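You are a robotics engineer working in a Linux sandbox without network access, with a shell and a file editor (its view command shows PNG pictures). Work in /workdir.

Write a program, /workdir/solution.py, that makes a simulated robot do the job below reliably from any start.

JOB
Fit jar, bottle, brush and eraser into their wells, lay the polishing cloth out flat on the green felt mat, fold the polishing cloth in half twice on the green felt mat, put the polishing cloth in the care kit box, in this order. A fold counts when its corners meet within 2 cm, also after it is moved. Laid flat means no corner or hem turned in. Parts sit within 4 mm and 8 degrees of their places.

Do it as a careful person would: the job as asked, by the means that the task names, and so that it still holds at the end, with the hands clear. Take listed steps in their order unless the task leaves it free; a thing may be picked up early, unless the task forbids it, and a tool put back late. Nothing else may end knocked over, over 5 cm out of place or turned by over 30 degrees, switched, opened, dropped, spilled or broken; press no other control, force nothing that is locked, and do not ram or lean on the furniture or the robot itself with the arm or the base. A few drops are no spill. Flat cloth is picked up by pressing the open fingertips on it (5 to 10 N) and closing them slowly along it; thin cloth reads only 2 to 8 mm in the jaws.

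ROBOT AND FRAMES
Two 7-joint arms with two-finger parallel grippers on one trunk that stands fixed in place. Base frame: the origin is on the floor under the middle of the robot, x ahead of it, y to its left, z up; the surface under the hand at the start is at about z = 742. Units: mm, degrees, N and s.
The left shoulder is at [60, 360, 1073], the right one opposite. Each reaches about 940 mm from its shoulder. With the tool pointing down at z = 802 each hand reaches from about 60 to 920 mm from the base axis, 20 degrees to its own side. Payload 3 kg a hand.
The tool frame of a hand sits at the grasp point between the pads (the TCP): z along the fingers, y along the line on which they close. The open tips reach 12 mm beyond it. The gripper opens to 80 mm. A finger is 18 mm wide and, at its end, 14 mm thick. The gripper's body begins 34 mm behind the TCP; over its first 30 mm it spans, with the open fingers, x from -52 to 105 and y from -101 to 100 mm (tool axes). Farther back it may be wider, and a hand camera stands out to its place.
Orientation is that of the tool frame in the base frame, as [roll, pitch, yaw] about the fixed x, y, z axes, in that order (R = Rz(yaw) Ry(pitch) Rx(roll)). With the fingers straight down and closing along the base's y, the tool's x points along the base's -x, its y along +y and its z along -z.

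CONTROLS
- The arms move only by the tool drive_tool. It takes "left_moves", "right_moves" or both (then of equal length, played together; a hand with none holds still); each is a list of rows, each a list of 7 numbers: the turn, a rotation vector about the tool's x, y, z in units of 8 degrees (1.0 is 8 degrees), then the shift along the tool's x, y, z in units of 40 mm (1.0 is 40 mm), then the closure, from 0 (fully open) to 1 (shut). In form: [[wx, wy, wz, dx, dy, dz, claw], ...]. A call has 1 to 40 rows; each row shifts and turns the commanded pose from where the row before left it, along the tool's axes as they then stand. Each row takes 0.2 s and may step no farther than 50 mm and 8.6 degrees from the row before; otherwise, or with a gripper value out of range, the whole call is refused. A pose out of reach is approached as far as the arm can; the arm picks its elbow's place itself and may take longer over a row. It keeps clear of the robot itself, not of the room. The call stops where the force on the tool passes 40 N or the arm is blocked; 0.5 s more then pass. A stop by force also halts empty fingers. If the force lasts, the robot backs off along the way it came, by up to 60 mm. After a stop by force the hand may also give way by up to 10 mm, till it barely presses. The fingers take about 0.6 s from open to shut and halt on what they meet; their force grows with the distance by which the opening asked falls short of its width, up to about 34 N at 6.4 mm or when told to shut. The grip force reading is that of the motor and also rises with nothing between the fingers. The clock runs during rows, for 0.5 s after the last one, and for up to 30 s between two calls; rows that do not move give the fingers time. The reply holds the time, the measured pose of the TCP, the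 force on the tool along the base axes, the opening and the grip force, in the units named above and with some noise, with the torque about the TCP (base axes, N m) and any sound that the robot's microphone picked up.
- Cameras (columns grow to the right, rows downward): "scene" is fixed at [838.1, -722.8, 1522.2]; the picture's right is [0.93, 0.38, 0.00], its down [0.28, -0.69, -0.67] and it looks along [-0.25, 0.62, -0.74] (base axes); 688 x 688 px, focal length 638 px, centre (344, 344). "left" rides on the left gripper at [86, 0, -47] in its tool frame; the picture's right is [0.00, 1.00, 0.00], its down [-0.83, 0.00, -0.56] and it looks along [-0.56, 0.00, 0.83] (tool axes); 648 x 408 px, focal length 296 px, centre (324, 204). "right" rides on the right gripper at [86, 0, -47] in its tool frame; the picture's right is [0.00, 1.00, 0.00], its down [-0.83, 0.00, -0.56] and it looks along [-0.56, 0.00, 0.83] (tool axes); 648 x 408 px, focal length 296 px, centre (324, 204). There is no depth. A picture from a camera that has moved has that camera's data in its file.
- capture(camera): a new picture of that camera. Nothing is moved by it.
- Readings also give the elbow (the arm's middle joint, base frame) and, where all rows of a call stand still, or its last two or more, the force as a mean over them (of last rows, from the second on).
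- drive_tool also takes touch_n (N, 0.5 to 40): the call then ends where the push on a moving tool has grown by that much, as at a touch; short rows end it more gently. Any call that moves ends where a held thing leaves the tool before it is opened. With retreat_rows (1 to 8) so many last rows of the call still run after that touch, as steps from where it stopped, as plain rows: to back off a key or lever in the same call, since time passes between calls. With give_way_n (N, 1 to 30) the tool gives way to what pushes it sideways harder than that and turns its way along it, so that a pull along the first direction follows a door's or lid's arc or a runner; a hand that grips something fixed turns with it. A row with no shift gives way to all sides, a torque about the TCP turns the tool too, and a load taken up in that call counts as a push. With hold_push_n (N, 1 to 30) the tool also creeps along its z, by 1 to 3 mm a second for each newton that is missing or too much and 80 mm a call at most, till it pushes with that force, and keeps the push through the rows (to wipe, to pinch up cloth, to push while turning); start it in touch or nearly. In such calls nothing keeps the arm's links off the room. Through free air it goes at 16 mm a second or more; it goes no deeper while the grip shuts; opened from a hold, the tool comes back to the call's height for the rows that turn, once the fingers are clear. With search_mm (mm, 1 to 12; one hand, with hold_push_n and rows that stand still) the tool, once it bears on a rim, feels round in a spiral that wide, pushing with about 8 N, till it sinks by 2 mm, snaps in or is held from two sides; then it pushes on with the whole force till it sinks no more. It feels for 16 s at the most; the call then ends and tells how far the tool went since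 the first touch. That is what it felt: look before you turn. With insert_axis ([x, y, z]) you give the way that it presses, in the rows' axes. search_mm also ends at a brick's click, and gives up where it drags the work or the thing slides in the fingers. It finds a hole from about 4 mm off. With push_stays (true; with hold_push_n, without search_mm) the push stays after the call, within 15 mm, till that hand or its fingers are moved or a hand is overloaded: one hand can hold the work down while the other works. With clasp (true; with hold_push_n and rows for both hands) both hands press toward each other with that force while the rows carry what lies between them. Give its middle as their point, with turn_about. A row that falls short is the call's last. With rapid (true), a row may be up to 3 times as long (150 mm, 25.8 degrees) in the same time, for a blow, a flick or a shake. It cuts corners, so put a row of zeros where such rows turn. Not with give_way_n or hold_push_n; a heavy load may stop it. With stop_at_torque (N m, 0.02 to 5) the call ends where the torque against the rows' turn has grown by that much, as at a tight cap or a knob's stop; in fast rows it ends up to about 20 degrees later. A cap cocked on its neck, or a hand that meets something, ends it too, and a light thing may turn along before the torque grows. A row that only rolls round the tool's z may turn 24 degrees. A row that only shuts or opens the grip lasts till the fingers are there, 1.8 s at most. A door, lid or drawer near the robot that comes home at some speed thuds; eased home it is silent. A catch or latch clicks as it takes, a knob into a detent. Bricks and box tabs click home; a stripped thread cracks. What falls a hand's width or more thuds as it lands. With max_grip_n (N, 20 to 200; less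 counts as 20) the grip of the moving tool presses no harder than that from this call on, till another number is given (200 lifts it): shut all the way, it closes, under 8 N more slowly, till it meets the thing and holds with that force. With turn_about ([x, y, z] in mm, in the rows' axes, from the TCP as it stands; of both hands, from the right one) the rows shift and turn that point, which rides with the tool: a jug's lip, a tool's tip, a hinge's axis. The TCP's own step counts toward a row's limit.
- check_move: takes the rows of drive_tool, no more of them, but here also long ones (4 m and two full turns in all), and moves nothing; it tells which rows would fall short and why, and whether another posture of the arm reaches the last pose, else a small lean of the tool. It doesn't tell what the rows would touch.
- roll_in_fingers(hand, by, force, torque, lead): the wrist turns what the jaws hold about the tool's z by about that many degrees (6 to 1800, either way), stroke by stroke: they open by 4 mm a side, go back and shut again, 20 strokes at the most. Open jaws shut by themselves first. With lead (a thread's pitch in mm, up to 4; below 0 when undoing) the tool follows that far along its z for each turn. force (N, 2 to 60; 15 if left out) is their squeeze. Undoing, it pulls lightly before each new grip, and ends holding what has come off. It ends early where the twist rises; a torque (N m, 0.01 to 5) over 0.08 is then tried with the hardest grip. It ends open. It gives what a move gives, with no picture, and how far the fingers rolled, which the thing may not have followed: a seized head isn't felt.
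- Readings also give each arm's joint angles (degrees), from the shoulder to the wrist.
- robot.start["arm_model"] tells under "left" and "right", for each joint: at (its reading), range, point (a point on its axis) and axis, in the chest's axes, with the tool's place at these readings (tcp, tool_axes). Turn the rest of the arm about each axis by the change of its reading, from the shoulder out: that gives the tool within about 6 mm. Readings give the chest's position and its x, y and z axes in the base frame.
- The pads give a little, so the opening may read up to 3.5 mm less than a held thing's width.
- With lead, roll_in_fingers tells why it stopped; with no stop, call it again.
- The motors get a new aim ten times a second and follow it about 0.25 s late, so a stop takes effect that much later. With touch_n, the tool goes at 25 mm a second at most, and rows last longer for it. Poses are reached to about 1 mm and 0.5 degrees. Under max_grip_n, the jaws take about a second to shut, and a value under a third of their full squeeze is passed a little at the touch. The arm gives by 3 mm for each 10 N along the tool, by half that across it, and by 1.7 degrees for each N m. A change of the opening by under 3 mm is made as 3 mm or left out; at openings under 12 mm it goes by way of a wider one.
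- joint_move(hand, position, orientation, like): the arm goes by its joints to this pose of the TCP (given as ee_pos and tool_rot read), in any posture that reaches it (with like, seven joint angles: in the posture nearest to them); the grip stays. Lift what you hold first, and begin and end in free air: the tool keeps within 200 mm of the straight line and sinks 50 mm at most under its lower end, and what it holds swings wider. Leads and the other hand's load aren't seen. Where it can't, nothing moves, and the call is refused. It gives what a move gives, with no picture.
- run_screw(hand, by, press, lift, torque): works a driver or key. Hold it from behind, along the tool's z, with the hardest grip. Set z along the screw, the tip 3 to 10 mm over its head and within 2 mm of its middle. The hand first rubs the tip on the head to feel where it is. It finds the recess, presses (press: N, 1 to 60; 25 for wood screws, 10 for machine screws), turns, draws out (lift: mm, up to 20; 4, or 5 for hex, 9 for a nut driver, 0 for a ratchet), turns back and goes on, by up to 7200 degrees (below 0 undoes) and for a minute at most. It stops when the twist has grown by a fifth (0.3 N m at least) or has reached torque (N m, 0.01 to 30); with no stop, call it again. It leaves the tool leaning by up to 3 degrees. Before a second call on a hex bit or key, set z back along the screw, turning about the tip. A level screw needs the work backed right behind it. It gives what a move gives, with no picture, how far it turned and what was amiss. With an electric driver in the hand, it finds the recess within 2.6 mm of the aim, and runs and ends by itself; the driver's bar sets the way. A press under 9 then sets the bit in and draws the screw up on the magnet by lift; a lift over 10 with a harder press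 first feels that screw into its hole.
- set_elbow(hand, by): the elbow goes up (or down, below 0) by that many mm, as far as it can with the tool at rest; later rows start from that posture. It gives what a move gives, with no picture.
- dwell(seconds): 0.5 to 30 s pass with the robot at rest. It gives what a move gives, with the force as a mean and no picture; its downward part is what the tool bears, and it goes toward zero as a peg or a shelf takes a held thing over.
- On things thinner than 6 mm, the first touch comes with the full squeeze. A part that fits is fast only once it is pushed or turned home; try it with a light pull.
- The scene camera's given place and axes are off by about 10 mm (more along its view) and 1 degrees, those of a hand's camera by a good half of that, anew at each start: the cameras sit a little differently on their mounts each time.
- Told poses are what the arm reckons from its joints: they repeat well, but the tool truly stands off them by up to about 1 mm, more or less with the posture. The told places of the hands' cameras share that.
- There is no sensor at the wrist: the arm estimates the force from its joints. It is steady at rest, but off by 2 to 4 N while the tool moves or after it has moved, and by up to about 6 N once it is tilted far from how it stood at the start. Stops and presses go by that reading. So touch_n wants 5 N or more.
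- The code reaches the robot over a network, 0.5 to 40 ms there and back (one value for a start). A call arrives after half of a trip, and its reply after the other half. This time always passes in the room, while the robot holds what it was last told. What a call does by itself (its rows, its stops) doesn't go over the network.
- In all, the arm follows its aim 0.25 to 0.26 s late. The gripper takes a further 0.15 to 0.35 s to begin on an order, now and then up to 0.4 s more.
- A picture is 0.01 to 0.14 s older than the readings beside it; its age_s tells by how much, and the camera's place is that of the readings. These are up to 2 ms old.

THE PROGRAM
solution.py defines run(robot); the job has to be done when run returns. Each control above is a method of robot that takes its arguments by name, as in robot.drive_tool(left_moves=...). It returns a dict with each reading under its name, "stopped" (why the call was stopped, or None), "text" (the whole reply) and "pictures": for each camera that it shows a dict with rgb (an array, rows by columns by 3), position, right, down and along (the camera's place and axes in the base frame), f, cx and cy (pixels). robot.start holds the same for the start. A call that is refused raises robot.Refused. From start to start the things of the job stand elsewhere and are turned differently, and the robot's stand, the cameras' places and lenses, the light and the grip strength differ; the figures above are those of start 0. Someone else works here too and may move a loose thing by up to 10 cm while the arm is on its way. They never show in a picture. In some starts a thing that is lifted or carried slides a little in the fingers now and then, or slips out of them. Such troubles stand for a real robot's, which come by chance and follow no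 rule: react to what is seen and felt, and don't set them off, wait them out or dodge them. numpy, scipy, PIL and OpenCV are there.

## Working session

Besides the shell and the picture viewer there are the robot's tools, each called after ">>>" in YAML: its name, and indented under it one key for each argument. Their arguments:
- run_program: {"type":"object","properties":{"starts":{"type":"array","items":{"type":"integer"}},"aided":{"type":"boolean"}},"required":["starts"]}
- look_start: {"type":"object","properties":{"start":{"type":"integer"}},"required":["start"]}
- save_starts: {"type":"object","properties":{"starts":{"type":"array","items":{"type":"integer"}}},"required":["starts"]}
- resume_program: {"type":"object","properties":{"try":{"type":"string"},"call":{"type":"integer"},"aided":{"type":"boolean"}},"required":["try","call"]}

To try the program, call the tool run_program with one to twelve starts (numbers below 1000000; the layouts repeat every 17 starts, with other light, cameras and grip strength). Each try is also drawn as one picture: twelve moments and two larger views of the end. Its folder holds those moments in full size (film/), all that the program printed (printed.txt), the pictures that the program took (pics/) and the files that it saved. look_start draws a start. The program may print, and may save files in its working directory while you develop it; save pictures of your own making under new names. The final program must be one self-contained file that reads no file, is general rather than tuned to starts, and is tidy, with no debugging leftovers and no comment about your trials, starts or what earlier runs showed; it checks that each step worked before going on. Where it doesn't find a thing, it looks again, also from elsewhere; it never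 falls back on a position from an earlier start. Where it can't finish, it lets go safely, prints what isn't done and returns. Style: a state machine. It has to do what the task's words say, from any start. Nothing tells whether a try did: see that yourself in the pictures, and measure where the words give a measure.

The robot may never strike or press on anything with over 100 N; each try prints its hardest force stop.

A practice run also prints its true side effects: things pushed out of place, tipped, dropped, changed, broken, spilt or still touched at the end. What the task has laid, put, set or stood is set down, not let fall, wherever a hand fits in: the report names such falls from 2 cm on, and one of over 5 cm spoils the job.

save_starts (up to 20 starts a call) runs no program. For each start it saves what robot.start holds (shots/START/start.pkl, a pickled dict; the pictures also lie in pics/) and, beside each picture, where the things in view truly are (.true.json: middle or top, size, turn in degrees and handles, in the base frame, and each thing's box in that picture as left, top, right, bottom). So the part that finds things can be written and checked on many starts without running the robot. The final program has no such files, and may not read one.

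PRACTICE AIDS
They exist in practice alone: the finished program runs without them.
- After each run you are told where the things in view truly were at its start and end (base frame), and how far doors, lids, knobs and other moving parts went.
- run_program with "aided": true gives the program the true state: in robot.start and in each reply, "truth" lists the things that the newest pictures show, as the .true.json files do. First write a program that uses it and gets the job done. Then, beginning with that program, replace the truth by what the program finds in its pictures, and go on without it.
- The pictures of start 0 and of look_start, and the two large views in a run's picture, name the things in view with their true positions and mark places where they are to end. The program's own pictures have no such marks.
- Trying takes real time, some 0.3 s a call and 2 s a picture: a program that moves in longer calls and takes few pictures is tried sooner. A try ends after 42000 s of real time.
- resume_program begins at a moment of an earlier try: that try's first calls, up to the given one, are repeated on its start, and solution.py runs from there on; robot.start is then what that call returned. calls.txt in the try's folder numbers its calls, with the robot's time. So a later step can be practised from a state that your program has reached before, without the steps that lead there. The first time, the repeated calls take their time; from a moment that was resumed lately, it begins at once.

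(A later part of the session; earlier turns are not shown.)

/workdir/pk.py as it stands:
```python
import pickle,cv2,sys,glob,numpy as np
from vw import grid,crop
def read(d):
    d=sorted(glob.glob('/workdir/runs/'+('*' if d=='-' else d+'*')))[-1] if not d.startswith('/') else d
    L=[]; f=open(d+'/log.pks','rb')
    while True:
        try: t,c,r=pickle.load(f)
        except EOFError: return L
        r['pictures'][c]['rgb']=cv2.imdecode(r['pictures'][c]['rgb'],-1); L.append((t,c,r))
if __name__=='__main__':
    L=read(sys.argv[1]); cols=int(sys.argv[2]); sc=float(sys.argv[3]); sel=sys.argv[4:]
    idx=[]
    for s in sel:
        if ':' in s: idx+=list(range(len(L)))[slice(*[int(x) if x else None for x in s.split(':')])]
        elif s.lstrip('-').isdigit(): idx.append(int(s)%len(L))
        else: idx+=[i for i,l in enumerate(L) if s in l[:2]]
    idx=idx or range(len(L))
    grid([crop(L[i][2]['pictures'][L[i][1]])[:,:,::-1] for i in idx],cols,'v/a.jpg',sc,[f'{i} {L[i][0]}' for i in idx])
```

```bash
cd /workdir; python3 sp.py 070 073 074 080 081 | cut -c1-190
```

```text
start61 15 42 57 n1  strip T-B near  -4,  7 far  -3,  2 | packet 3-0  -9,  6 2-1  -6,  5 1-0   3,  1 | fold_ 11/14 stow_ 10/15 check 13/13
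start62 13 52 57 n1  strip T-B near  -7,  5 far  -6,  3 | packet 3-0 -13,  6 2-1  -6, 10 1-0   4, -6 | fold_ 14/21 stow_ 14/22 check 53/53
start63 15 32 57 n1  strip T-B near  -5,  7 far  -3,  2 | packet 3-0  -3,  1 2-1  -6,  5 1-0   5,  8 | fold_ 13/14 stow_ 9/10 check 8/8
start64 13 42 57 n1  strip T-B near  -6,  5 far  -2,  3 | packet 3-0 -13,  5 2-1  -3, 12 1-0   5, -8 | fold_ 16/23 stow_ 16/23 check 17/17
start65 15 52 57
start66 13 32 76 n5  strip T-B near  -9, -9 far -12, 10 | packet 3-0 -23,  7 2-1 -22, 14 1-0   7, -2 | fold_ 26/31 stow_ 27/32 check 36/36
start67 15 42 76 n2  strip T-B near  -8, -4 far  -9,  5 | packet 3-0 -14, -4 2-1 -37, 34 1-0   3, 11 | fold_ 53/56
start68 13 52 76 n4  strip T-B near -10, -5 far -10, 13 | packet 3-0 -20,  2 2-1 -20, 25 1-0   6,-20 | fold_ 32/34 stow_ 33/34 check 33/33
start69 15 32 76 n3  strip T-B near -12, -2 far -13, 16 | packet 3-0 -12,-15 2-1 -22, 20 1-0   9, 23 | fold_ 58/58 stow_ 56/56 check 61/61
start70 13 42 76 n5  strip T-B near   8, 13 far -15,  9 | packet 3-0 -24, 17 2-1 -41, 32 1-0   1, -5 | fold_ 52/52 stow_ 53/53 check 77/77
start71 15 52 76 n3  strip T-B near  -8, -9 far  -9,  7 | packet 3-0 -14,  2 2-1 -29, 14 1-0   8, -4 | fold_ 32/32 stow_ 33/33 check 45/45
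start72 13 32 57 n1  strip T-B near  -7,  2 far  -3,  3 | packet 3-0 -14,  2 2-1 -14, 18 1-0   9, -7 | fold_ 23/25 stow_ 23/26 check 20/20
start73 15 lay 1 iron first n1  strip T-B near  -7,  5 far  -4,  2 | packet 3-0 -10,  5 2-1  -9,  6 1-0   3, -4 | fold_ 11/17 irone 32/41 tappe 33/39 stow_ 34/40 check 44/49
start74 15 lay 2 iron first n1  strip T-B near  -5,  5 far  -3,  3 | packet 3-0 -13,  4 2-1  -5,  9 1-0  -3,  2 | fold_ 14/14 irone 13/17 tappe 14/15 stow_ 14/16 check 20/22
start75 17 lay 0 iron first n1  strip T-B near  -5,  6 far  -3,  2 | packet 3-0  -4,  7 2-1  -9,  8 1-0   6, -4 | fold_ 12/16 irone 38/40 tappe 36/37 stow_ 38/38 check 40/40
start76 17 lay 1 iron first n1  strip T-B near  -4,  5 far  -1,  2 | packet 3-0  -6,  1 2-1  -3, -2 1-0   7, -2 | fold_ 13/14 irone 9/11 tappe 10/10 stow_ 9/9 check 37/37
start77 17 lay 2 iron first
start78 15 lay 0 tap first n1  strip T-B near  -6,  5 far  -3,  2 | packet 3-0  -7,  5 2-1  -3,  5 1-0   4, -1 | fold_ 9/13 tappe 8/10 irone 49/49 stow_ 50/50 check 59/59
start79 15 lay 1 tap first n1  strip T-B near  -8,  6 far  -5,  5 | packet 3-0 -41,118 2-1 -35,122 1-0  13, 39 | fold_ 127/162
start80 15 lay 2 tap first n1  strip T-B near  -7,  3 far  -3,  2 | packet 3-0 -10,  3 2-1  -8,  6 1-0   1, -1 | fold_ 11/13 tappe 10/10 irone 19/23 stow_ 21/23 check 21/23
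start81 17 lay 0 tap first n1  strip T-B near  -7,  5 far  -3,  2 | packet 3-0 -14,  2 2-1  -7,  6 1-0   8, -6 | fold_ 16/24 tappe 15/22 irone 12/19 stow_ 11/19 check 46/51
start82 17 lay 1 tap first
start83 17 lay 2 tap first n1  strip T-B near  -8,  4 far  -5,  3 | packet 3-0  -9,-11 2-1 -10,  7 1-0   8,  6 | fold_ 25/25 tappe 25/25 irone 13/14 stow_ 14/14 check 14/14
start84 15 lay 0 iron first n1  strip T-B near  -5,  5 far  -5,  1 | packet 3-0 -10,  2 2-1  -7,  6 1-0   5, -4 | fold_ 10/17 irone 26/28 tappe 25/26 stow_ 26/26 check 37/37
start85 f1lean 1 f2 0 tap -9 aside 25 n1  strip T-B near  -8,  9 far  -4,  5 | packet 3-0  -8,  7 2-1 -12,  8 1-0   5,  5 | fold_ 14/15 tappe 14/15 stow_ 14/15 check 34/34
start86 f1lean 0 f2 1 tap -9 aside 0 n1  strip T-B near  -7,  6 far  -5,  2 | packet 3-0  -3, -2 2-1  -7, 17 1-0   1,-12 | fold_ 18/18 tappe 20/20 stow_ 23/23 check 38/38
start87 f1lean 1 f2 1 tap -9 aside 25 n13  strip T-B near -17,  8 far   5, 21 | packet 3-0   0, 17 2-1  -9, 40 1-0  13,-26 | fold_ 41/45 tappe 42/45 stow_ 42/43 check 48/48
start88 f1lean 0 f2 2 tap -9 aside 0 n1  strip T-B near -11,  4 far  -6,  4 | packet 3-0 -10,  6 2-1 -11, 13 1-0   5, -9 | fold_ 17/22 tappe 16/19 stow_ 18/19 stow_ 21/21 check 29/29
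start89 f1lean 1 f2 2 tap -9 aside 25 n1  strip T-B near  -5,  9 far  -2,  2 | packet 3-0  -3,  6 2-1  -7,  7 1-0   2, -6 | fold_ 10/14 tappe 11/14 stow_ 12/14 check 34/34
start90 f1lean 0 f2 0 tap -16 aside 25 n1  strip T-B near  -4,  8 far  -2,  3 | packet 3-0 -10,  5 2-1  -3, 13 1-0   3, -6 | fold_ 13/17 tappe 14/14 stow_ 15/15 check 42/42
start91 f1lean 1 f2 0 tap -16 aside 0
start92 f1lean 0 f2 1 tap -16 aside 25 n1  strip T-B near  -7,  5 far  -4,  2 | packet 3-0 -12,  3 2-1  -1, 11 1-0  -1, -6 | fold_ 13/15 tappe 13/13 stow_ 13/13 stow_ 22/22 check 37/37
start93 f1lean 1 f2 1 tap -16 aside 0 n2  strip T-B near   6,  4 far  -1,  2 | packet 3-0 -20, -2 2-1 -16,  4 1-0   4,  1 | fold_ 20/25 tappe 18/20 stow_ 19/20 stow_ 20/21 stow_ 23/24 check 
start94 f1lean 0 f2 2 tap -16 aside 25 n1  strip T-B near  -9,  5 far  -6,  3 | packet 3-0 -12,  8 2-1 -10, 10 1-0   2, -2 | fold_ 15/18 tappe 16/16 stow_ 16/16 stow_ 24/24 check 39/39
start95 f1lean 1 f2 2 tap -16 aside 0 n10  strip T-B near   8, 11 far   3, -1 | packet 3-0 -30, 13 2-1 -11,  1 1-0   0, 24 | fold_ 33/33 tappe 22/25 stow_ 25/28 check 25/42
start96 f1lean 0 f2 0 tap -9 aside 0 n1  strip T-B near  -7,  7 far  -4,  2 | packet 3-0 -10,  4 2-1  -8, 14 1-0   8, -9 | fold_ 16/23 tappe 16/19 stow_ 17/20 stow_ 21/21 check 39/39
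start109 F 20 WAY A n13 [3.1, 3.8] strip T-B near -12,-10 far   2, 23 | packet 3-0  -2, -5 2-1 -13, 31 1-0  -9,  3 | fold_ 44/44 stow_ 44/44
start110 F 10 WAY B n2 [3.5, 9.7] strip T-B near  -5,  4 far  -3,  3 | packet 3-0 -10,  0 2-1  -6,  9 1-0   5, -4 | fold_ 12/16 stow_ 12/16 check 26/26
start111 F 20 WAY B n12 [3.1, 3.5] strip T-B near  -7,-20 far -15, 23 | packet 3-0 -10,-12 2-1 -10, 19 1-0   6, -6 | fold_ 26/26 stow_ 27/27
start112 F 10 WAY C n8 [8.4, 3.9] strip T-B near  -3, -5 far  -2, 13 | packet 3-0  -4, -7 2-1 -14, 15 1-0  10,  1 | fold_ 23/23 stow_ 27/27
start113 F 20 WAY C
start114 F 10 WAY A n5 [5.0, 3.4] strip T-B near  20,  8 far  -1,  3 | packet 3-0  -8,  6 2-1  -3,  6 1-0   3,  1 | fold_ 10/13 stow_ 9/13 check 99/101
start115 F 20 WAY A n8 [3.4, 7.4] strip T-B near   6,  0 far -12, 16 | packet 3-0 -66,-14 2-1  -9, 16 1-0  -2, -4 | fold_ 67/67 stow_ 65/65 check 98/124
start116 F 10 WAY B n2 [6.1, 5.8] strip T-B near  -8,  3 far  -7,  6 | packet 3-0  -3, -5 2-1 -13, 15 1-0   6,  1 | fold_ 22/22 stow_ 24/24
start117 F 20 WAY B n7 [6.2, 4.0] strip T-B near  -5, -5 far   1,  3 | packet 3-0  -6, -6 2-1  -4, 11 1-0   1,  0 | fold_ 18/18 stow_ 18/18 check 55/55
start118 F 10 WAY C n3 [3.0, 2.6] strip T-B near   6, 12 far   5,  1 | packet 3-0  40,118 2-1 -76, 99 1-0 121, 13 | fold_ 125/133
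start119 F 20 WAY C n6 [3.2, 3.5] strip T-B near  -4, -3 far  -4,  4 | packet 3-0  -5, -8 2-1 -26, -7 1-0   9, 32 | fold_ 35/42 stow_ 39/41
start120 F 10 WAY A n4 [3.8, 3.4] strip T-B near -10,  3 far  -9,  4 | packet 3-0  -4,  2 2-1 -33, 34 1-0   0, 12 | fold_ 53/57
start121 depth 25 pin 0 hang 0 n1 [3.2, 3.0] strip T-B near  -4,  7 far  -2,  2 | packet 3-0  -8,  5 2-1  -6,  7 1-0   2,  2 | fold_ 10/12 turn_ 10/12 stow_ 8/9
start122 depth 33 pin 0 hang 0 n1 [3.3, 3.0] strip T-B near  -9,  4 far  -5,  2 | packet 3-0  -7,  4 2-1  -9, 12 1-0   3,  4 | fold_ 15/18 turn_ 15/18 stow_ 14/18
start123 depth 17 pin 1 hang 0 n1 [3.4, 3.6] strip T-B near  -7,  3 far  -2,  2 | packet 3-0  -7,  6 2-1  -8,  9 1-0   3, -6 | fold_ 12/16 turn_ 10/16 stow_ 9/13
start124 depth 25 pin 1 hang 0 n2 [3.3, 3.3] strip T-B near  -3,  6 far  -5,  6 | packet 3-0  -7,  5 2-1  -5, 11 1-0   5, -7 | fold_ 12/18 turn_ 13/19 stow_ 13/16
start125 depth 33 pin 1 hang 0 n7 [4.5, 3.8] strip T-B near   3,  8 far  -5,  5 | packet 3-0  -5, -9 2-1  -5,  6 1-0   0,  7 | fold_ 23/23 turn_ 21/21 stow_ 19/19
start126 depth 17 pin 0 hang -15 n1 [3.2, 3.2] strip T-B near  -5,  6 far  -5,  2 | packet 3-0 -11,  5 2-1 -14, 13 1-0   4, -6 | fold_ 19/19 turn_ 18/18 stow_ 17/17
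start127 depth 25 pin 0 hang -15 n2 [3.6, 2.3] strip T-B near   3,  7 far  -2,  6 | packet 3-0 -25,  5 2-1  11, 10 1-0 -12,-26 | fold_ 33/34 turn_ 34/34 stow_ 31/31
start128 depth 33 pin 0 hang -15 n1 [3.4, 3.4] strip T-B near  -7,  3 far  -4,  3 | packet 3-0  -5,  5 2-1  -7, 11 1-0   6, -7 | fold_ 13/17 turn_ 13/18 stow_ 14/16
start129 depth 17 pin 1 hang -15 n1 [4.5, 3.3] strip T-B near  -7,  7 far  -6,  3 | packet 3-0  -8,  6 2-1 -10, 13 1-0   5, -5 | fold_ 16/17 turn_ 16/17 stow_ 17/17
start130 depth 25 pin 1 hang -15 n1 [3.0, 3.7] strip T-B near  -7,  8 far  -5,  3 | packet 3-0  -7,  6 2-1 -14, 17 1-0   4,  0 | fold_ 22/22 turn_ 23/23 stow_ 21/21
start131 depth 33 pin 1 hang -15 n1 [3.4, 3.6] strip T-B near  -8,  4 far  -5,  2 | packet 3-0  -7,  6 2-1 -20, 15 1-0   6, -3 | fold_ 25/25 turn_ 26/26 stow_ 23/23
start132 depth 17 pin 0 hang 0 n1 [3.4, 3.0] strip T-B near  -8,  2 far  -3,  4 | packet 3-0  -6,  6 2-1  -5, 12 1-0   3, -4 | fold_ 13/14 turn_ 12/14 stow_ 12/12
```

```bash
cd /workdir; cat at.py pt.py; grep -n "^==\|@\|cloth share" runs/081_start126/trace.txt | tail -30 | cut -c1-220
```

```text
# python3 at.py RUN [from_state]: the '@' lines and resting cloth from a state on
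import sys,glob,re,numpy as np
def spread(C): return max(round(float(np.linalg.norm(np.subtract(C[i],C[j])))) for i in range(4) for j in range(4))
frm=sys.argv[2] if len(sys.argv)>2 else 'line_up_strip'
for d in sorted(glob.glob('/workdir/runs/'+sys.argv[1]+'*'),key=lambda d:int(d.split('start')[-1])):
    print(d.split('/')[-1],*[l for l in open(d+'/printed.txt').read().split('\n') if 'VARIANT' in l]); st=''; on=False; cur=None
    for l in open(d+'/trace.txt'):
        if l.startswith('=='): st=l.split()[1]; on|=st==frm
        m=re.match(r'\s+truth polishing cloth (\[\[.*\]\])(.*)',l)
        if m: cur=np.array(eval(m[1])),m[2]
        if not on: continue
        f=lambda C:' '.join('%d,%d,%d'%(p[0],p[1],p[2]-742) for p in C)
        if l.startswith('   @'): print('     ',l.split()[1],f(cur[0]),'M%d'%spread(cur[0]),l[l.find(' o '):].strip().replace(' ',''))
        if '> cloth share' in l: print('  ',st[:8],f(cur[0]),'MAX %d'%spread(cur[0]) if spread(cur[0])<200 else '')
# python3 pt.py COLS SCALE state tag:cam,tag:cam run run ...
import sys
from pk import read
from vw import grid
ims=[];lab=[]
for r in sys.argv[4:]:
    L=read(r)
    for w in sys.argv[3].split(','):
        t,c,*n=w.split(':'); m=[i for i,x in enumerate(L) if x[0]==t and x[1][0]==c]
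        if not m: continue
        i=m[int(n[0]) if n else -1]; im=L[i][2]['pictures'][L[i][1]]['rgb'][:,:,::-1]
        if c=='s':
            import cv2; im=cv2.resize(im[180:490,60:552],(648,408))
        ims.append(im); lab.append(f'{r} {i} {t}')
grid(ims,int(sys.argv[1]),'v/a.jpg',float(sys.argv[2]),lab)
308:== study_cloth  (after call 148)
317:   > cloth share 1.017 yaw -0.4 [668.   2.] [[525, 155], [506, -144], [809, -148], [820, 156]] [300, 303, 304, 295, 415, 434] TRUE ([301, 303, 305, 292, 415, 433], (0.99, 748.0))
319:== fold_once  (after call 154)
340:   @ shut [[546, 158, 744], [524, -144, 743], [793, -148, 743], [800, 157, 743]] 762.0 o [2.5, 2.2] [672, 122, 757]
346:   @ hanging [[714, 147, 756], [731, -144, 751], [732, -143, 753], [733, 150, 752]] 905.0 o [2.5] [722, 120, 899]
358:   > cloth share 0.524 yaw -2.5 [598.   6.] [[525, 164], [512, -149], [662, -151], [676, 159]] [313, 150, 310, 151, 344, 349] TRUE ([304, 5, 305, 8, 300, 309], (0.5, 762.0))
360:== turn_strip  (after call 177)
371:== fold_twice  (after call 185)
377:   > cloth share 0.533 yaw -3.0 [669.  -2.] [[516, 78], [512, -75], [824, -91], [825, 63]] [153, 312, 154, 309, 351, 342] TRUE ([304, 5, 304, 8, 299, 309], (0.51, 762.0))
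401:   @ shut [[538, 75, 743], [806, 58, 745], [801, 61, 745], [535, 81, 744]] 769.0 o [3.2, 3.2] [669, 59, 762]
407:   @ hanging [[785, 61, 759], [788, 57, 757], [808, 67, 776], [763, 64, 757]] 912.0 o [3.2] [765, 54, 907]
419:   > cloth share 0.281 yaw 1.3 [579.   3.] [[496, 86], [507, -69], [665, -76], [648, 78]] [155, 158, 155, 152, 234, 204] TRUE ([8, 19, 5, 12, 13, 19], (0.27, 781.0))
421:== turn_packet  (after call 214)
436:   > cloth share 0.279 yaw 0.0 [604.   4.] [[523, 90], [534, -68], [687, -79], [675, 77]] [158, 153, 156, 153, 235, 202] TRUE ([7, 18, 6, 12, 12, 18], (0.27, 780.0))
446:   @ tapy [[681, 62, 745], [685, 56, 748], [673, 70, 748], [670, 66, 743]] 780.0 o [0.0] [639, 78, 800]
457:   @ tapx [[678, 63, 745], [679, 56, 748], [671, 71, 748], [669, 67, 743]] 779.0 o [0.0] [686, 39, 800]
459:== stow_cloth  (after call 241)
464:   > cloth share 0.272 yaw 0.0 [600.  -0.] [[521, 86], [529, -70], [682, -82], [672, 71]] [156, 153, 153, 152, 233, 201] TRUE ([8, 17, 7, 10, 11, 16], (0.26, 779.0))
470:   @ above [[678, 63, 745], [679, 56, 748], [671, 71, 748], [669, 67, 743]] 779.0 o [80.0] [541, -58, 890]
478:   @ down [[678, 63, 745], [679, 56, 748], [671, 71, 748], [669, 67, 743]] 779.0 o [80.0] [541, -59, 754]
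484:   @ gathered [[679, 62, 745], [679, 54, 748], [672, 70, 748], [670, 67, 743]] 781.0 o [24.2] [540, -58, 754]
491:   @ shut [[679, 60, 745], [680, 53, 748], [672, 69, 748], [671, 66, 743]] 786.0 o [2.5] [541, -59, 756]
501:   @ hanging [[606, 15, 815], [611, 13, 817], [605, 32, 820], [590, 7, 812]] 1009.0 o [2.2] [584, -16, 985]
511:   @ over [[702, -278, 814], [706, -282, 817], [698, -263, 819], [684, -287, 812]] 1009.0 o [2.2] [680, -306, 984]
520:   @ landing [[656, -321, 748], [663, -323, 749], [656, -306, 747], [643, -323, 747]] 895.0 o [2.2] [599, -388, 870]
529:   @ laid [[656, -321, 749], [663, -323, 751], [656, -306, 747], [643, -323, 747]] 800.0 o [2.2] [549, -438, 763]
537:   @ loosed [[656, -322, 749], [663, -324, 751], [656, -307, 749], [644, -324, 747]] 797.0 o [48.2] [549, -438, 764]
540:== check_all  (after call 271)
553:   @ rest [[603, -381, 749], [637, -438, 758], [613, -405, 750], [598, -385, 747]] 838.0 o [80.0] [602, -371, 1030]
575:   @ rest [[598, -382, 749], [633, -439, 758], [608, -406, 750], [594, -386, 747]] 836.0 o [80.0] [602, -370, 1030]
```

```bash
cd /workdir; python3 - <<'E'
import re,collections
for d in ('081_start126','081_start131'):
    st=None;R=collections.Counter();T=collections.Counter();last=0;P=collections.Counter()
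    for l in open(f'runs/{d}/trace.txt'):
        if l.startswith('=='): st=l.split()[1]
        m=re.match(r'#\d+ t=([\d.]+) real (\d+)',l)
        if m: R[st]+=int(m[2]); T[st]+=float(m[1])-last; last=float(m[1])
        if ' pic ' in l: P[st]+=1
    print(d,{k:(R[k],round(T[k]),P[k]) for k in R})
E
sed -n 371,436p runs/081_start126/trace.txt | cut -c1-260; python3 pt.py 3 0.75 shut:l,hanging:l,hanging:s,turn_packet:r,tapy:r,tapx:r 081_start126 && echo ok
```

```text
081_start126 {'survey': (33, 18, 10), 'take_part': (86, 52, 10), 'carry_part': (53, 20, 0), 'insert_part': (92, 33, 5), 'let_go': (27, 12, 4), 'study_cloth': (50, 29, 6), 'smooth_cloth': (110, 28, 2), 'centre_cloth': (41, 14, 1), 'fold_once': (177, 36, 6), 'turn_strip': (65, 11, 1), 'fold_twice': (300, 48, 7), 'turn_packet': (111, 31, 4), 'stow_cloth': (342, 44, 14), 'check_all': (91, 22, 4)}
081_start131 {'survey': (33, 18, 10), 'take_part': (119, 66, 12), 'carry_part': (67, 23, 0), 'insert_part': (83, 27, 4), 'let_go': (33, 14, 5), 'inspect_part': (14, 9, 3), 'study_cloth': (56, 31, 7), 'smooth_cloth': (105, 27, 2), 'centre_cloth': (40, 14, 1), 'fold_once': (166, 34, 6), 'turn_strip': (67, 11, 1), 'fold_twice': (249, 44, 7), 'turn_packet': (137, 41, 4), 'stow_cloth': (520, 58, 14), 'check_all': (54, 22, 4)}
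== fold_twice  (after call 185)
#186 t=254.9 real 2 n=4   | r [668.6, -0.8, 889.5] [-180.0, 0.1, -90.1] F[-0.8, 0.5, -0.1] o80.0 g0
#187 t=257.6 real 7 n=11   | r [639.1, 9.5, 1030.3] [-179.6, -20.0, -163.4] F[-2.0, 0.2, -0.5] o80.0 g0
#188 pic 45 right fold_twice
     truth polishing cloth [[520, 70, 743], [824, 62, 744], [819, 64, 745], [515, 76, 744]] 0.51 762.0
     truth care kit box [616, -370, 746]
   > cloth share 0.533 yaw -3.0 [669.  -2.] [[516, 78], [512, -75], [824, -91], [825, 63]] [153, 312, 154, 309, 351, 342] TRUE ([304, 5, 304, 8, 299, 309], (0.51, 762.0))
#189 t=258.5 real 2 n=1   | l [430.5, 419.8, 1000.0] [-179.9, -0.2, 179.9] F[1.4, 0.5, -0.5] o80.0 g0 | r [639.2, 9.7, 1030.3] [-179.6, -20.0, -163.3] F[-2.1, 0.3, -0.5] o80.0 g0
#190 t=261.7 real 6 n=13   | l [672.7, 109.1, 890.0] [-179.3, 19.7, 87.2] F[0.4, -0.4, -1.3] o56.0 g0 | r [662.3, -88.3, 889.6] [179.2, 20.4, -93.3] F[1.0, 0.3, -0.6] o57.5 g0
#191 pic 46 left fold_twice
     truth care kit box [655, -370, 755]
#192 pic 47 right fold_twice
     truth care kit box [616, -370, 746]
     truth care kit box [655, -370, 755]
#193 t=263.4 real 3 n=5   | l [670.9, 60.2, 787.0] [-179.4, 19.8, 87.3] F[0.7, -0.5, -1.6] o56.0 g0 | r [664.7, -37.8, 786.5] [179.1, 20.3, -93.2] F[-0.2, -0.4, -0.2] o57.5 g0
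#194 t=264.3 real 4 n=2   | l [671.7, 60.1, 762.0] [-179.4, 19.8, 87.3] F[0.2, 0.4, -1.5] o56.0 g0 | r [664.3, -37.8, 761.3] [179.1, 20.3, -93.2] F[0.1, 0.0, 0.0] o57.5 g0
#195 t=266.3 real 16 n=7   | l [672.2, 59.7, 758.9] [179.9, 19.8, 87.1] F[-7.2, 2.3, 24.5] o55.8 g0 | r [665.6, -37.4, 758.3] [179.9, 20.3, -92.9] F[-7.6, -3.6, 26.4] o57.0 g0
#196 t=269.4 real 30 n=7 {'max_grip_n': 200} stopped in row 5 (left hand): the held thing left the tool; the commanded pose is now the measured one | l [675.5, 59.4, 759.1] [179.8, 19.9, 87.0] F[0.7, 0.1, 4.9] o32.2 g0 | r [669.0, -38.1, 758.8] [180.0, 20.3, -
#197 t=270.9 real 13 n=2   | l [675.1, 59.4, 758.8] [179.8, 19.9, 87.1] F[6.1, 1.1, 22.3] o32.5 g0 | r [669.1, -37.3, 758.4] [-180.0, 20.1, -92.7] F[-0.2, -0.3, 24.6] o28.2 g5
#198 t=272.9 real 18 n=2 {'max_grip_n': 200} stopped in row 2 (left hand): the held thing left the tool; the commanded pose is now the measured one | l [674.9, 58.9, 759.1] [179.8, 19.7, 86.9] F[-0.7, 0.5, 5.7] o20.8 g0 | r [670.1, -37.8, 758.9] [179.9, 20.1, 
#199 t=273.9 real 9 n=2   | l [674.7, 59.0, 758.9] [179.8, 20.2, 87.1] F[3.3, 0.6, 22.8] o20.8 g0 | r [669.7, -37.8, 758.4] [-179.8, 20.3, -92.7] F[2.8, -0.6, 24.6] o22.0 g1
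#200 t=275.4 real 16 n=5   | l [669.0, 59.0, 761.3] [-179.1, 20.2, 87.3] F[1.2, 0.2, 0.8] o20.8 g0 | r [664.8, -37.8, 759.4] [179.2, 20.2, -93.0] F[1.5, -0.8, 0.1] o21.5 g0
#201 t=277.6 real 21 n=1 {'max_grip_n': 20}  | l [669.2, 59.0, 761.7] [-179.2, 20.2, 87.3] F[1.3, 0.2, 0.8] o3.2 g18 | r [665.1, -38.3, 760.3] [179.3, 20.1, -92.9] F[1.1, -0.9, 0.9] o3.2 g17
#202 pic 48 left shut
     truth polishing cloth [[538, 75, 743], [806, 58, 745], [801, 61, 745], [535, 81, 744]] 0.44 769.0
     truth care kit box [616, -370, 746]
     truth care kit box [655, -370, 755]
#203 pic 49 right shut
     truth care kit box [616, -370, 746]
     truth care kit box [655, -370, 755]
   @ shut [[538, 75, 743], [806, 58, 745], [801, 61, 745], [535, 81, 744]] 769.0 o [3.2, 3.2] [669, 59, 762]
#204 t=280.9 real 32 n=13   | l [764.6, 54.3, 906.7] [170.3, 20.2, 87.4] F[1.9, -2.4, -2.5] o3.2 g17 | r [759.5, -44.0, 904.8] [-170.1, 20.3, -92.8] F[-0.2, -0.1, -0.1] o3.2 g17
#205 pic 50 left hanging
     truth polishing cloth [[785, 61, 759], [788, 57, 757], [808, 67, 776], [763, 64, 757]] 0.1 912.0
     truth care kit box [616, -370, 746]
     truth care kit box [655, -370, 755]
   @ hanging [[785, 61, 759], [788, 57, 757], [808, 67, 776], [763, 64, 757]] 912.0 o [3.2] [765, 54, 907]
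#206 t=288.1 real 82 n=20   | l [534.1, 64.8, 811.3] [130.1, 20.1, 87.3] F[3.3, -3.3, -2.6] o3.0 g16 | r [530.5, -31.6, 810.0] [-130.1, 20.2, -92.9] F[3.0, 0.4, 2.9] o3.0 g16
#207 t=289.2 real 10 n=1   | l [534.4, 65.6, 811.6] [130.1, 20.0, 87.3] F[3.3, -1.8, -2.2] o24.0 g0 | r [530.5, -31.6, 810.1] [-130.1, 20.2, -92.9] F[2.7, -1.2, 3.0] o24.0 g0
#208 t=290.6 real 9 n=4   | l [495.0, 67.2, 846.7] [130.2, 20.1, 87.4] F[1.7, -1.7, -3.1] o24.0 g0 | r [490.9, -29.2, 845.4] [-130.1, 20.2, -92.9] F[0.7, -1.5, 2.2] o24.0 g0
#209 t=293.7 real 5 n=7   | l [672.1, 108.7, 890.7] [-179.2, 20.1, 87.4] F[0.8, -1.4, 0.3] o24.0 g0 | r [662.5, -88.0, 889.0] [179.1, 20.2, -92.9] F[-0.1, -0.5, -0.1] o24.0 g0
#210 t=294.4 real 2 n=1   | l [672.2, 108.8, 890.6] [-179.2, 20.2, 87.4] F[0.7, -1.4, 0.4] o24.0 g0
#211 t=297.7 real 6 n=13   | l [430.7, 420.7, 1000.4] [-180.0, -0.1, 179.8] F[1.5, -0.9, -1.6] o80.0 g0
#212 t=299.2 real 3 n=1   | r [662.3, -89.0, 889.1] [179.2, 20.2, -92.9] F[0.0, -0.2, -0.7] o24.0 g0
#213 t=301.9 real 4 n=11   | r [584.7, 8.7, 1030.3] [-179.8, -20.1, -162.0] F[-1.3, 0.2, -0.1] o80.0 g0
#214 pic 51 right fold_twice
     truth polishing cloth [[655, 69, 745], [659, 63, 748], [645, 76, 748], [644, 74, 743]] 0.27 781.0
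     truth care kit box [616, -370, 746]
   > cloth share 0.281 yaw 1.3 [579.   3.] [[496, 86], [507, -69], [665, -76], [648, 78]] [155, 158, 155, 152, 234, 204] TRUE ([8, 19, 5, 12, 13, 19], (0.27, 781.0))
   cpu 0.7
== turn_packet  (after call 214)
#215 t=303.0 real 2 n=1   | r [584.8, 8.6, 1030.1] [-179.9, -20.1, -162.0] F[-1.2, 0.2, -0.2] o80.0 g0
#216 t=304.5 real 3 n=5   | r [578.8, 3.9, 890.3] [179.9, 0.2, -178.8] F[0.9, 0.3, 0.7] o80.0 g0
#217 pic 52 right turn_packet
     truth care kit box [655, -370, 755]
#218 t=305.6 real 2 n=2   | r [579.3, 3.2, 801.7] [180.0, 0.1, -178.8] F[-0.9, -0.2, 1.4] o80.0 g0
#219 t=306.7 real 7 n=3   | r [579.0, 4.1, 759.7] [179.9, 0.2, -178.7] F[-0.5, -0.7, 2.6] o80.0 g0
#220 t=308.0 real 10 n=4   | r [579.2, 4.2, 758.3] [179.5, 0.3, -178.6] F[-3.4, -1.5, 10.7] o80.0 g0
#221 t=308.8 real 7 n=1   | r [603.6, 4.5, 758.3] [179.5, 0.2, -179.9] F[-5.1, -1.3, 11.0] o79.8 g0
#222 t=309.7 real 6 n=2   | r [602.7, 3.2, 803.0] [179.8, 0.1, 179.9] F[-0.7, 0.1, 0.7] o80.0 g0
#223 t=311.1 real 2 n=4   | r [603.5, 2.9, 889.9] [179.9, 0.1, 179.9] F[-0.6, -0.8, 0.4] o80.0 g0
#224 t=312.6 real 3 n=5   | r [583.0, 10.7, 1029.6] [-180.0, -20.0, -162.0] F[-2.5, -0.2, -0.6] o80.0 g0
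#225 pic 53 right turn_packet
     truth polishing cloth [[680, 67, 745], [684, 62, 748], [672, 75, 748], [670, 73, 743]] 0.27 780.0
     truth care kit box [616, -370, 746]
   > cloth share 0.279 yaw 0.0 [604.   4.] [[523, 90], [534, -68], [687, -79], [675, 77]] [158, 153, 156, 153, 235, 202] TRUE ([7, 18, 6, 12, 12, 18], (0.27, 780.0))
ok
```

View /workdir/v/a.jpg

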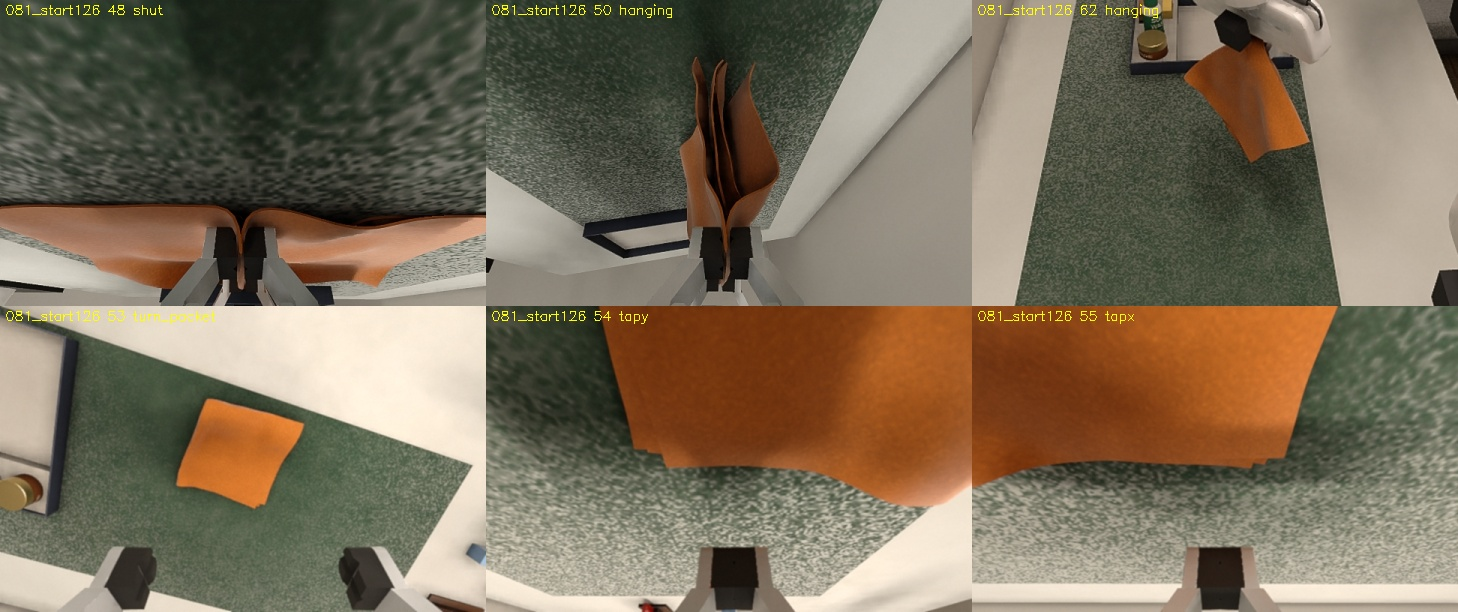

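```bash
cd /workdir; for r in 015 016 020 021 022; do echo "=== $r"; cut -c1-150 runs/${r}_start10/printed.txt | head -14; done; tail -32 runs/021_start10/solution.py; grep -n -A22 "def scoop" runs/027_start10/solution.py dev.py | cut -c1-200 | head -60
```

```text
=== 015
0 #1 ([[690, 158, 743], [688, -147, 745], [692, -142, 746], [692, 164, 745]], 763.0, 0.51, {})
pinch {'right': (2.0, 756.3)}
pinched #7 ([[689, 154, 743], [687, -140, 747], [695, -121, 744], [689, 150, 745]], 768.0, 0.46, {})
hang #10 ([[689, 156, 743], [603, -115, 750], [676, 32, 753], [694, 54, 747]], 903.0, 0.25, {})
half #13 ([[670, 159, 743], [600, -114, 754], [676, 38, 747], [690, 65, 743]], 833.0, 0.3, {})
down #15 ([[615, 102, 743], [593, -122, 743], [662, 0, 743], [681, 11, 743]], 795.0, 0.29, {})
fold2 #20 ([[615, 105, 743], [593, -121, 743], [664, 4, 743], [690, 11, 743]], 786.0, 0.31, {})
=== 016
0 #1 ([[690, 158, 743], [688, -147, 745], [692, -142, 746], [692, 164, 745]], 763.0, 0.51, {})
60 #6 ([[691, 151, 743], [690, -136, 745], [693, -131, 746], [693, 157, 745]], 766.0, 0.49, {})
40 #8 ([[693, 141, 743], [690, -125, 745], [694, -121, 745], [695, 146, 745]], 776.0, 0.44, {})
20 #10 ([[693, 138, 743], [691, -117, 745], [694, -113, 745], [692, 138, 745]], 778.0, 0.43, {})
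0 #12 ([[690, 143, 743], [690, -109, 745], [694, -104, 745], [687, 133, 745]], 780.0, 0.41, {})
3.2
up #15 ([[693, 118, 743], [693, -62, 744], [696, -58, 745], [699, 89, 743]], 851.0, 0.3, {})
up #18 ([[681, 41, 743], [687, -4, 769], [688, -10, 774], [692, 23, 766]], 921.0, 0.12, {})
=== 020
0 #1 ([[690, 158, 743], [688, -147, 745], [692, -142, 746], [692, 164, 745]], 763.0, 0.51, {})
near #3 ([[690, 158, 743], [688, -147, 745], [692, -142, 746], [692, 164, 745]], 763.0, 0.51, {})
over #5 ([[690, 158, 743], [688, -147, 745], [692, -142, 746], [692, 164, 745]], 763.0, 0.51, {})
gather {'left': (3.6, [664.7, 6.6, 759.3, -180.1, 19.2, 0.0]), 'right': (3.2, [575.4, 11.7, 758.6, -0.2, 20.2, 0.5])}
pinched #10 ([[695, 131, 743], [686, -124, 747], [697, -107, 744], [700, 121, 746]], 777.0, 0.41, {})
hang #15 ([[685, 68, 743], [685, 1, 743], [695, 22, 751], [691, 61, 750]], 896.0, 0.14, {})
half #19 ([[685, 69, 743], [684, -7, 745], [692, 9, 744], [692, 58, 744]], 831.0, 0.18, {})
down #21 ([[693, 53, 743], [685, -21, 743], [695, -11, 743], [700, 44, 743]], 796.0, 0.22, {})
fold2 #27 ([[694, 54, 743], [685, -21, 743], [695, -11, 743], [701, 46, 743]], 776.0, 0.28, {})
[75.5, 14.1, 57.3, 10.6, 65.0, 68.9]
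=== 021
0 #1 ([[690, 158, 743], [688, -147, 745], [692, -142, 746], [692, 164, 745]], 763.0, 0.51, {})
over #4 ([[690, 158, 743], [688, -147, 745], [692, -142, 746], [692, 164, 745]], 763.0, 0.51, {})
gather {'left': (0.0, [680.4, 18.3, 757.2, -178.4, 4.5, 0.6]), 'right': (2.0, [575.8, 8.7, 758.5, 0.5, 21.4, 0.1])}
pinched #11 ([[685, 154, 743], [676, -145, 746], [676, -135, 746], [680, 157, 747]], 762.0, 0.46, {})
hang #16 ([[596, 145, 743], [605, 74, 743], [641, 82, 749], [614, 153, 743]], 917.0, 0.16, {})
touch #20 ([[596, 147, 743], [607, 74, 746], [650, 86, 743], [612, 156, 743]], 868.0, 0.19, {})
half #22 ([[569, 153, 743], [605, 69, 743], [657, 100, 743], [617, 132, 743]], 803.0, 0.27, {})
down #24 ([[548, 131, 743], [604, 70, 743], [663, 77, 743], [633, 97, 754]], 782.0, 0.3, {})
fold2 #30 ([[548, 131, 743], [604, 70, 743], [663, 77, 743], [634, 97, 755]], 778.0, 0.3, {})
[82.8, 59.4, 37.2, 93.3, 127.0, 42.1]
=== 022
0 #1 ([[690, 158, 743], [688, -147, 745], [692, -142, 746], [692, 164, 745]], 763.0, 0.51, {})
45 #6 ([[600, 161, 743], [807, -60, 745], [806, -55, 746], [597, 166, 745]], 763.0, 0.53, {})
turned #10 ([[533, 75, 743], [837, 62, 745], [832, 66, 746], [527, 77, 745]], 763.0, 0.51, {})
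over #14 ([[533, 75, 743], [837, 62, 745], [832, 66, 746], [527, 77, 745]], 763.0, 0.51, {})
gather {'left': (4.4, [681.8, 42.2, 759.1, -92.2, 20.1, 0.5]), 'right': (7.6, [678.5, -50.8, 758.3, 87.7, 20.2, -0.2])}
pinched #18 ([[575, 83, 743], [808, 60, 746], [798, 62, 746], [576, 82, 745]], 781.0, 0.4, {})
hang #23 ([[790, 74, 795], [792, 4, 760], [802, 37, 787], [777, 63, 785]], 937.0, 0.11, {})
touch #27 ([[716, 78, 743], [770, 5, 745], [748, 40, 743], [711, 69, 743]], 887.0, 0.13, {})
half #29 ([[713, 74, 744], [762, 12, 747], [735, 51, 743], [698, 73, 743]], 822.0, 0.23, {})
down #31 ([[695, 79, 745], [734, 24, 746], [701, 63, 746], [691, 75, 743]], 791.0, 0.25, {})
fold2 #37 ([[696, 78, 745], [734, 23, 746], [704, 62, 746], [691, 74, 743]], 777.0, 0.3, {})
[66.9, 49.2, 17.9, 6.7, 17.9, 66.8]
exec(open('/workdir/dev.py').read())
def run(robot):
    r=Spy(robot); a=Arms(r)
    try:
        C=r.cloth('0')[:,:2]
        L=(C[0]+C[3])/2; R=(C[1]+C[2])/2; u=unit(L-R); d=vec(-u[1],u[0]); yaw=bearing(u)-90
        M=(L+R)/2
        P={'left':vec(*(M+d*22),0,yaw-180,6,0),'right':vec(*(M+d*127),0,yaw,22,0)}
        a.move({'left':[vec(*(M-d*10+u*60),860,yaw-180,6,0)],'right':[vec(*(M+d*170),860,yaw,22,0)]},gaps={'left':80,'right':80})
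        a.move({h:[at_height(P[h],800)] for h in HANDS},step=20); r.cloth('over')
        if max(np.linalg.norm(a.pose(h)[:2]-P[h][:2]) for h in HANDS)>5: return
        gather2(a,P,force=16); r.cloth('pinched'); r.snap('left'); r.snap('right')
        P={h:vec(*a.pose(h)[:3],*P[h][3:]) for h in HANDS}
        def both(*pts,**k): a.move({h:[vec(*(P[h][:2]-u*s),z,*P[h][3:]) for s,z in pts] for h in HANDS},**k)
        both((0,800),step=20); sync(a,*HANDS)
        both((0,860),(-30,915),(-110,915),step=25,rest=2); r.cloth('hang'); r.snap('left'); r.snap('right')
        both((-100,890),(-50,865),step=15,rest=0); r.cloth('touch')
        both((-10,840),(35,800),step=15,rest=0); r.cloth('half')
        both((60,778),(75,768),step=15,rest=0); r.cloth('down'); r.snap('left')
        a.set_gap({h:40 for h in HANDS},rows=3); both((95,820),step=20)
        a.move({'left':[vec(600,400,950,-90,0,0)],'right':[vec(560,-80,900,0,10,0)]},gaps={'left':80,'right':80})
        a.go('right',vec(580,0,950,0,-20,0),gap=80); print(spread(r.cloth('fold2','right'))); r.snap('scene')
    finally: r.save()
dev.py:84:def scoop(a,r,edges,inward,gap=56,outside=8,force=8,tilt=(2.2,5),rows=6,end=14,low=761,bias={'left':-.3,'right':.2}):
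dev.py-85-    """edges: pose at the edge for each hand; inward: xy unit vector into the cloth"""
dev.py-86-    def pose(h,g,z):
dev.py-87-        e=edges[h]; side=np.sign(heading(e[3]+90)@inward); t=np.interp(g,[end,gap],tilt[::-1])
dev.py-88-        return vec(*(e[:2]+inward*(gap-outside-g/2)),z,e[3],e[4],side*t+bias[h]*abs(heading(e[3])[1]))
dev.py-89-    a.move({h:[pose(h,gap,790)] for h in edges},gaps={h:gap for h in edges},step=25)
dev.py-90-    a.move({h:[pose(h,gap,low+abs(edges[h][4])*.08)] for h in edges},step=15)
dev.py-91-    a.play({h:[a.aim[h]]*4 for h in edges},hold_push_n=force)
dev.py-92-    if r: [r.snap(h,'pressed') for h in edges]
dev.py-93-    for _ in range(4):
dev.py-94-        g=max(a.opening(h) for h in edges); n=round(rows*(g-end)/(gap-end))
dev.py-95-        G=np.linspace(g,end,n+1)[1:]
dev.py-96-        if n<1 or not a.play({h:[pose(h,x,a.aim[h][2]) for x in G] for h in edges},{h:G for h in edges},hold_push_n=force): break
dev.py-97-    if r: [r.cloth('nearly',h) for h in edges]
dev.py-98-    a.play({h:[a.aim[h]]*2 for h in edges},{h:0 for h in edges},hold_push_n=force)
dev.py-99-    print('scoop',{h:(a.opening(h),a.reading[h+'_grip_force'],a.pose(h).round(1).tolist()) for h in edges})
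dev.py:100:def scoop(a,r,edges,inward,inside=44,outside=10,force=7,tilt=3,rows=5,end=16,low=761,bias={'left':-.3,'right':.2}):
dev.py-101-    gap=inside+outside
dev.py-102-    def pose(h,z):
dev.py-103-        e=edges[h]; side=np.sign(heading(e[3]+90)@inward)
dev.py-104-        return vec(*(e[:2]+inward*(inside-gap/2)),z,e[3],e[4],side*tilt+bias[h]*abs(heading(e[3])[1]))
dev.py-105-    a.move({h:[pose(h,790)] for h in edges},gaps={h:gap for h in edges},step=25)
dev.py-106-    a.move({h:[pose(h,low+abs(edges[h][4])*.08)] for h in edges},step=15)
dev.py-107-    a.play({h:[a.aim[h]]*4 for h in edges},hold_push_n=force)
dev.py-108-    if r: [r.snap(h,'pressed') for h in edges]
dev.py-109-    if rows: a.set_gap({h:end for h in edges},rows=rows)
dev.py-110-    if r: [r.cloth('nearly',h) for h in edges]
dev.py-111-    a.set_gap({h:0 for h in edges})
dev.py-112-    print('scoop',{h:(a.opening(h),a.reading[h+'_grip_force'],a.pose(h).round(1).tolist()) for h in edges})
dev.py:113:def scoop(a,r,edges,inward,inside=30,outside=10,force=4,tilt=3,low=761,ease=0):
dev.py-114-    gap=inside+outside
dev.py-115-    def pose(h,z):
dev.py-116-        e=edges[h]; side=np.sign(heading(e[3]+90)@inward)
dev.py-117-        return vec(*(e[:2]+inward*(inside-gap/2)),z,e[3],e[4],side*tilt)
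dev.py-118-    a.move({h:[pose(h,790)] for h in edges},gaps={h:gap for h in edges},step=25)
dev.py-119-    a.move({h:[pose(h,low+abs(edges[h][4])*.08)] for h in edges},step=15)
dev.py-120-    a.play({h:[a.aim[h]]*5 for h in edges},hold_push_n=force)
dev.py-121-    a.move({h:[raised(a.aim[h],.3*force+ease)] for h in edges})
dev.py-122-    if r: [r.snap(h,'pressed') for h in edges]
dev.py-123-    a.set_gap({h:0 for h in edges})
dev.py-124-    if max(a.opening(h) for h in edges)>9: a.set_gap({h:0 for h in edges})
dev.py-125-    print('scoop',{h:(a.opening(h),a.reading[h+'_grip_force'],a.pose(h).round(1).tolist()) for h in edges})
dev.py-126-def bear(a,poses,force,ref=758.5):
dev.py-127-    """position-controlled press; returns the commanded poses"""
dev.py-128-    a.move({h:[at_height(p,ref+3)] for h,p in poses.items()},step=15,rest=1)
dev.py-129-    a.move({h:[at_height(p,ref-.25*force)] for h,p in poses.items()},step=3,rest=1)
dev.py-130-    Q={h:at_height(p,a.pose(h)[2]-.3*force) for h,p in poses.items()}
dev.py-131-    a.move({h:[Q[h]] for h in Q},rest=1)
dev.py-132-    return Q
dev.py-133-def gather4(a,r,Q,stages=((60,4),(40,4),(16,5)),shut=True):
dev.py-134-    for g,n in stages:
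dev.py-135-        for _ in range(4):
```

```bash
cd /workdir; cat m_things.py; sed -n 1,75p m_plan.py; grep -n "^== fold_once\|^== turn_strip\|^== fold_twice" runs/081_start1{26,29,31,21}/trace.txt; for s in 121 126 129 131; do grep -m1 "truth.*mat" runs/081_start$s/trace.txt; done
```

```text
# ---------------------------------------------------------------------------
# The things of the job
# ---------------------------------------------------------------------------

MAT_Z = 742.0
MAT_SIZE = (420.0, 900.0)
BOX_SIZE = (286.0, 206.0)
BOX_INSIDE = (282.0, 200.4)
BOX_TOP = 768.0
INSERT_TOP = 764.0
WELL_FLOOR = 750.0
TRAY_FLOOR = 746.0
TRAY_CENTRE = (-39.0, 0.0)
TRAY_SIZE = (200.0, 198.0)
WELL_PLAY = 1.2
UPRIGHT = 5.0


class Frame:
    """Place and orientation of a rigid thing."""

    def __init__(self, origin, axes):
        self.origin, self.axes = np.array(origin, float), axes

    @staticmethod
    def upright(x, y, z, yaw):
        return Frame((x, y, z), turned(yaw))

    @staticmethod
    def of_tool(pose):
        return Frame(pose[:3], tool_axes(pose))

    def __call__(self, points):
        return np.asarray(points, float) @ self.axes.T + self.origin

    def __matmul__(self, other):
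        return Frame(self(other.origin), self.axes @ other.axes)

    def inverse(self):
        return Frame(-self.origin @ self.axes, self.axes.T)

    def nudged(self, change):
        """Shifted along (mm) and turned about (degrees) its own axes."""
        return self @ Frame(change[:3], Rotation.from_rotvec(change[3:6], degrees=True).as_matrix())

    def as_pose(self, near_yaw):
        return pose_from(self.origin, self.axes, near_yaw)

    @property
    def yaw(self):
        return bearing(self.axes[:, 0])

    @property
    def tilt(self):
        return math.degrees(math.acos(np.clip(self.axes[2, 2], -1, 1)))


@dataclass(frozen=True)
class Part:
    """A part's own frame has its origin in the middle of its foot, x along its length."""
    name: str
    size: tuple
    round: bool
    well: tuple
    grip_height: float
    grip_turn: float
    grip_shifts: tuple
    pitches: tuple

    @property
    def middle(self):
        return vec(0, 0, self.size[2] / 2)

    def span(self, grip):
        """The part's width between the fingers; grip is the tool's frame in the part's."""
        return np.abs(grip.axes[:, 1]) @ self.size

    def seat(self, box):
        return box @ Frame.upright(*self.well, WELL_FLOOR - MAT_Z, 90)


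JAR = Part("jar", (50, 50, 43), True, (102, 66), 35, 0, (0,), (0, 10, 20))
BOTTLE = Part("bottle", (34, 34, 92), True, (102, 8), 62, 0, (0,), (0, 10, 20))
BRUSH = Part("brush", (72, 28, 36), False, (118, -58), 33, 0, (-12, -18), (0, 10, 20))
ERASER = Part("eraser", (50, 18, 32), False, (80, -58), 35, 90, (0,), (28, -30))
PARTS = (JAR, BOTTLE, BRUSH, ERASER)
# ---------------------------------------------------------------------------
# Room for the hand
# ---------------------------------------------------------------------------


def lattice(xs, ys, zs):
    return np.stack(np.meshgrid(xs, ys, zs), -1).reshape(-1, 3).astype(float)


HAND_BODY = np.vstack([lattice((-22, 0, 22), np.linspace(-101, 101, 17), (-34, -55, -80)),
                       lattice((-52, -37), np.linspace(-20, 20, 4), (-34, -70)),
                       lattice(np.linspace(40, 105, 6), np.linspace(-22, 22, 5), (-34,)),
                       lattice((-50, 0, 50), (-50, 0, 50), (-110, -160, -210))])


def finger_points(gap):
    half = np.vstack([lattice((-9, 0, 9), (gap / 2, gap / 2 + 14), (TIP_LENGTH, 0)),
                      lattice((-11, 11), (gap / 2 + 20,), (-14,)), lattice((-13, 13), (gap / 2 + 32,), (-30,))])
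    return np.vstack([half, half * (1, -1, 1)])


@dataclass
class Obstacle:
    """An upright prism with a rounded rectangle for its footprint."""
    place: Frame
    half: tuple
    radius: float
    top: float

    @staticmethod
    def of_part(part, place):
        if part.round and place.tilt < UPRIGHT:
            return Obstacle(place, (0, 0), part.size[0] / 2, place.origin[2] + part.size[2])
        halves = place.axes * part.size / 2
        longest = halves[:, np.argmax(np.linalg.norm(halves[:2], axis=0))]
        middle = Frame.upright(*place(part.middle), bearing(longest))
        extent = np.abs(middle.axes.T @ halves).sum(axis=1)
        return Obstacle(middle, extent[:2], 0, middle.origin[2] + extent[2])

    def beside(self, points):
        local = np.abs(self.place.inverse()(points)[..., :2]) - self.half
        return np.linalg.norm(np.maximum(local, 0), axis=-1) - self.radius

    def distance(self, points):
        return np.maximum(self.beside(points), points[..., 2] - self.top)


def box_obstacles(box):
    length, width = BOX_SIZE
    walls = [((side * length / 2, 0), (0, width / 2)) for side in (-1, 1)]
    walls += [((0, side * width / 2), (length / 2, 0)) for side in (-1, 1)]
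    return [Obstacle(box @ Frame.upright(*middle, 0, 0), half, 3, BOX_TOP) for middle, half in walls] + [
        Obstacle(box @ Frame.upright(101, 0, 0, 0), (40, width / 2), 0, INSERT_TOP),
        Obstacle(box, (length / 2, width / 2), 0, TRAY_FLOOR)]


def clearance(points, obstacles):
    return min(obstacle.distance(points).min() for obstacle in obstacles)


def hand_clearance(pose, gap, obstacles):
    points = Frame.of_tool(pose)(np.vstack([HAND_BODY, finger_points(gap)]))
    return min(clearance(points, obstacles), points[:, 2].min() - MAT_Z)


def open_gap(part, grip):
    return min(FULL_OPENING, part.span(grip) + 22)


def corners(part):
    length, width, height = part.size
    return lattice((-length / 2, length / 2), (-width / 2, width / 2), (0, height))


def standing_grips(part, place):
runs/081_start126/trace.txt:319:== fold_once  (after call 154)
runs/081_start126/trace.txt:360:== turn_strip  (after call 177)
runs/081_start126/trace.txt:371:== fold_twice  (after call 185)
runs/081_start129/trace.txt:306:== fold_once  (after call 146)
runs/081_start129/trace.txt:348:== turn_strip  (after call 169)
runs/081_start129/trace.txt:359:== fold_twice  (after call 177)
runs/081_start131/trace.txt:359:== fold_once  (after call 173)
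runs/081_start131/trace.txt:400:== turn_strip  (after call 196)
runs/081_start131/trace.txt:411:== fold_twice  (after call 204)
runs/081_start121/trace.txt:431:== fold_once  (after call 208)
runs/081_start121/trace.txt:473:== turn_strip  (after call 231)
runs/081_start121/trace.txt:484:== fold_twice  (after call 239)
     truth green felt mat [710, -65, 742]
     truth green felt mat [710, -65, 742]
     truth green felt mat [710, -15, 742]
     truth green felt mat [710, -65, 742]
```

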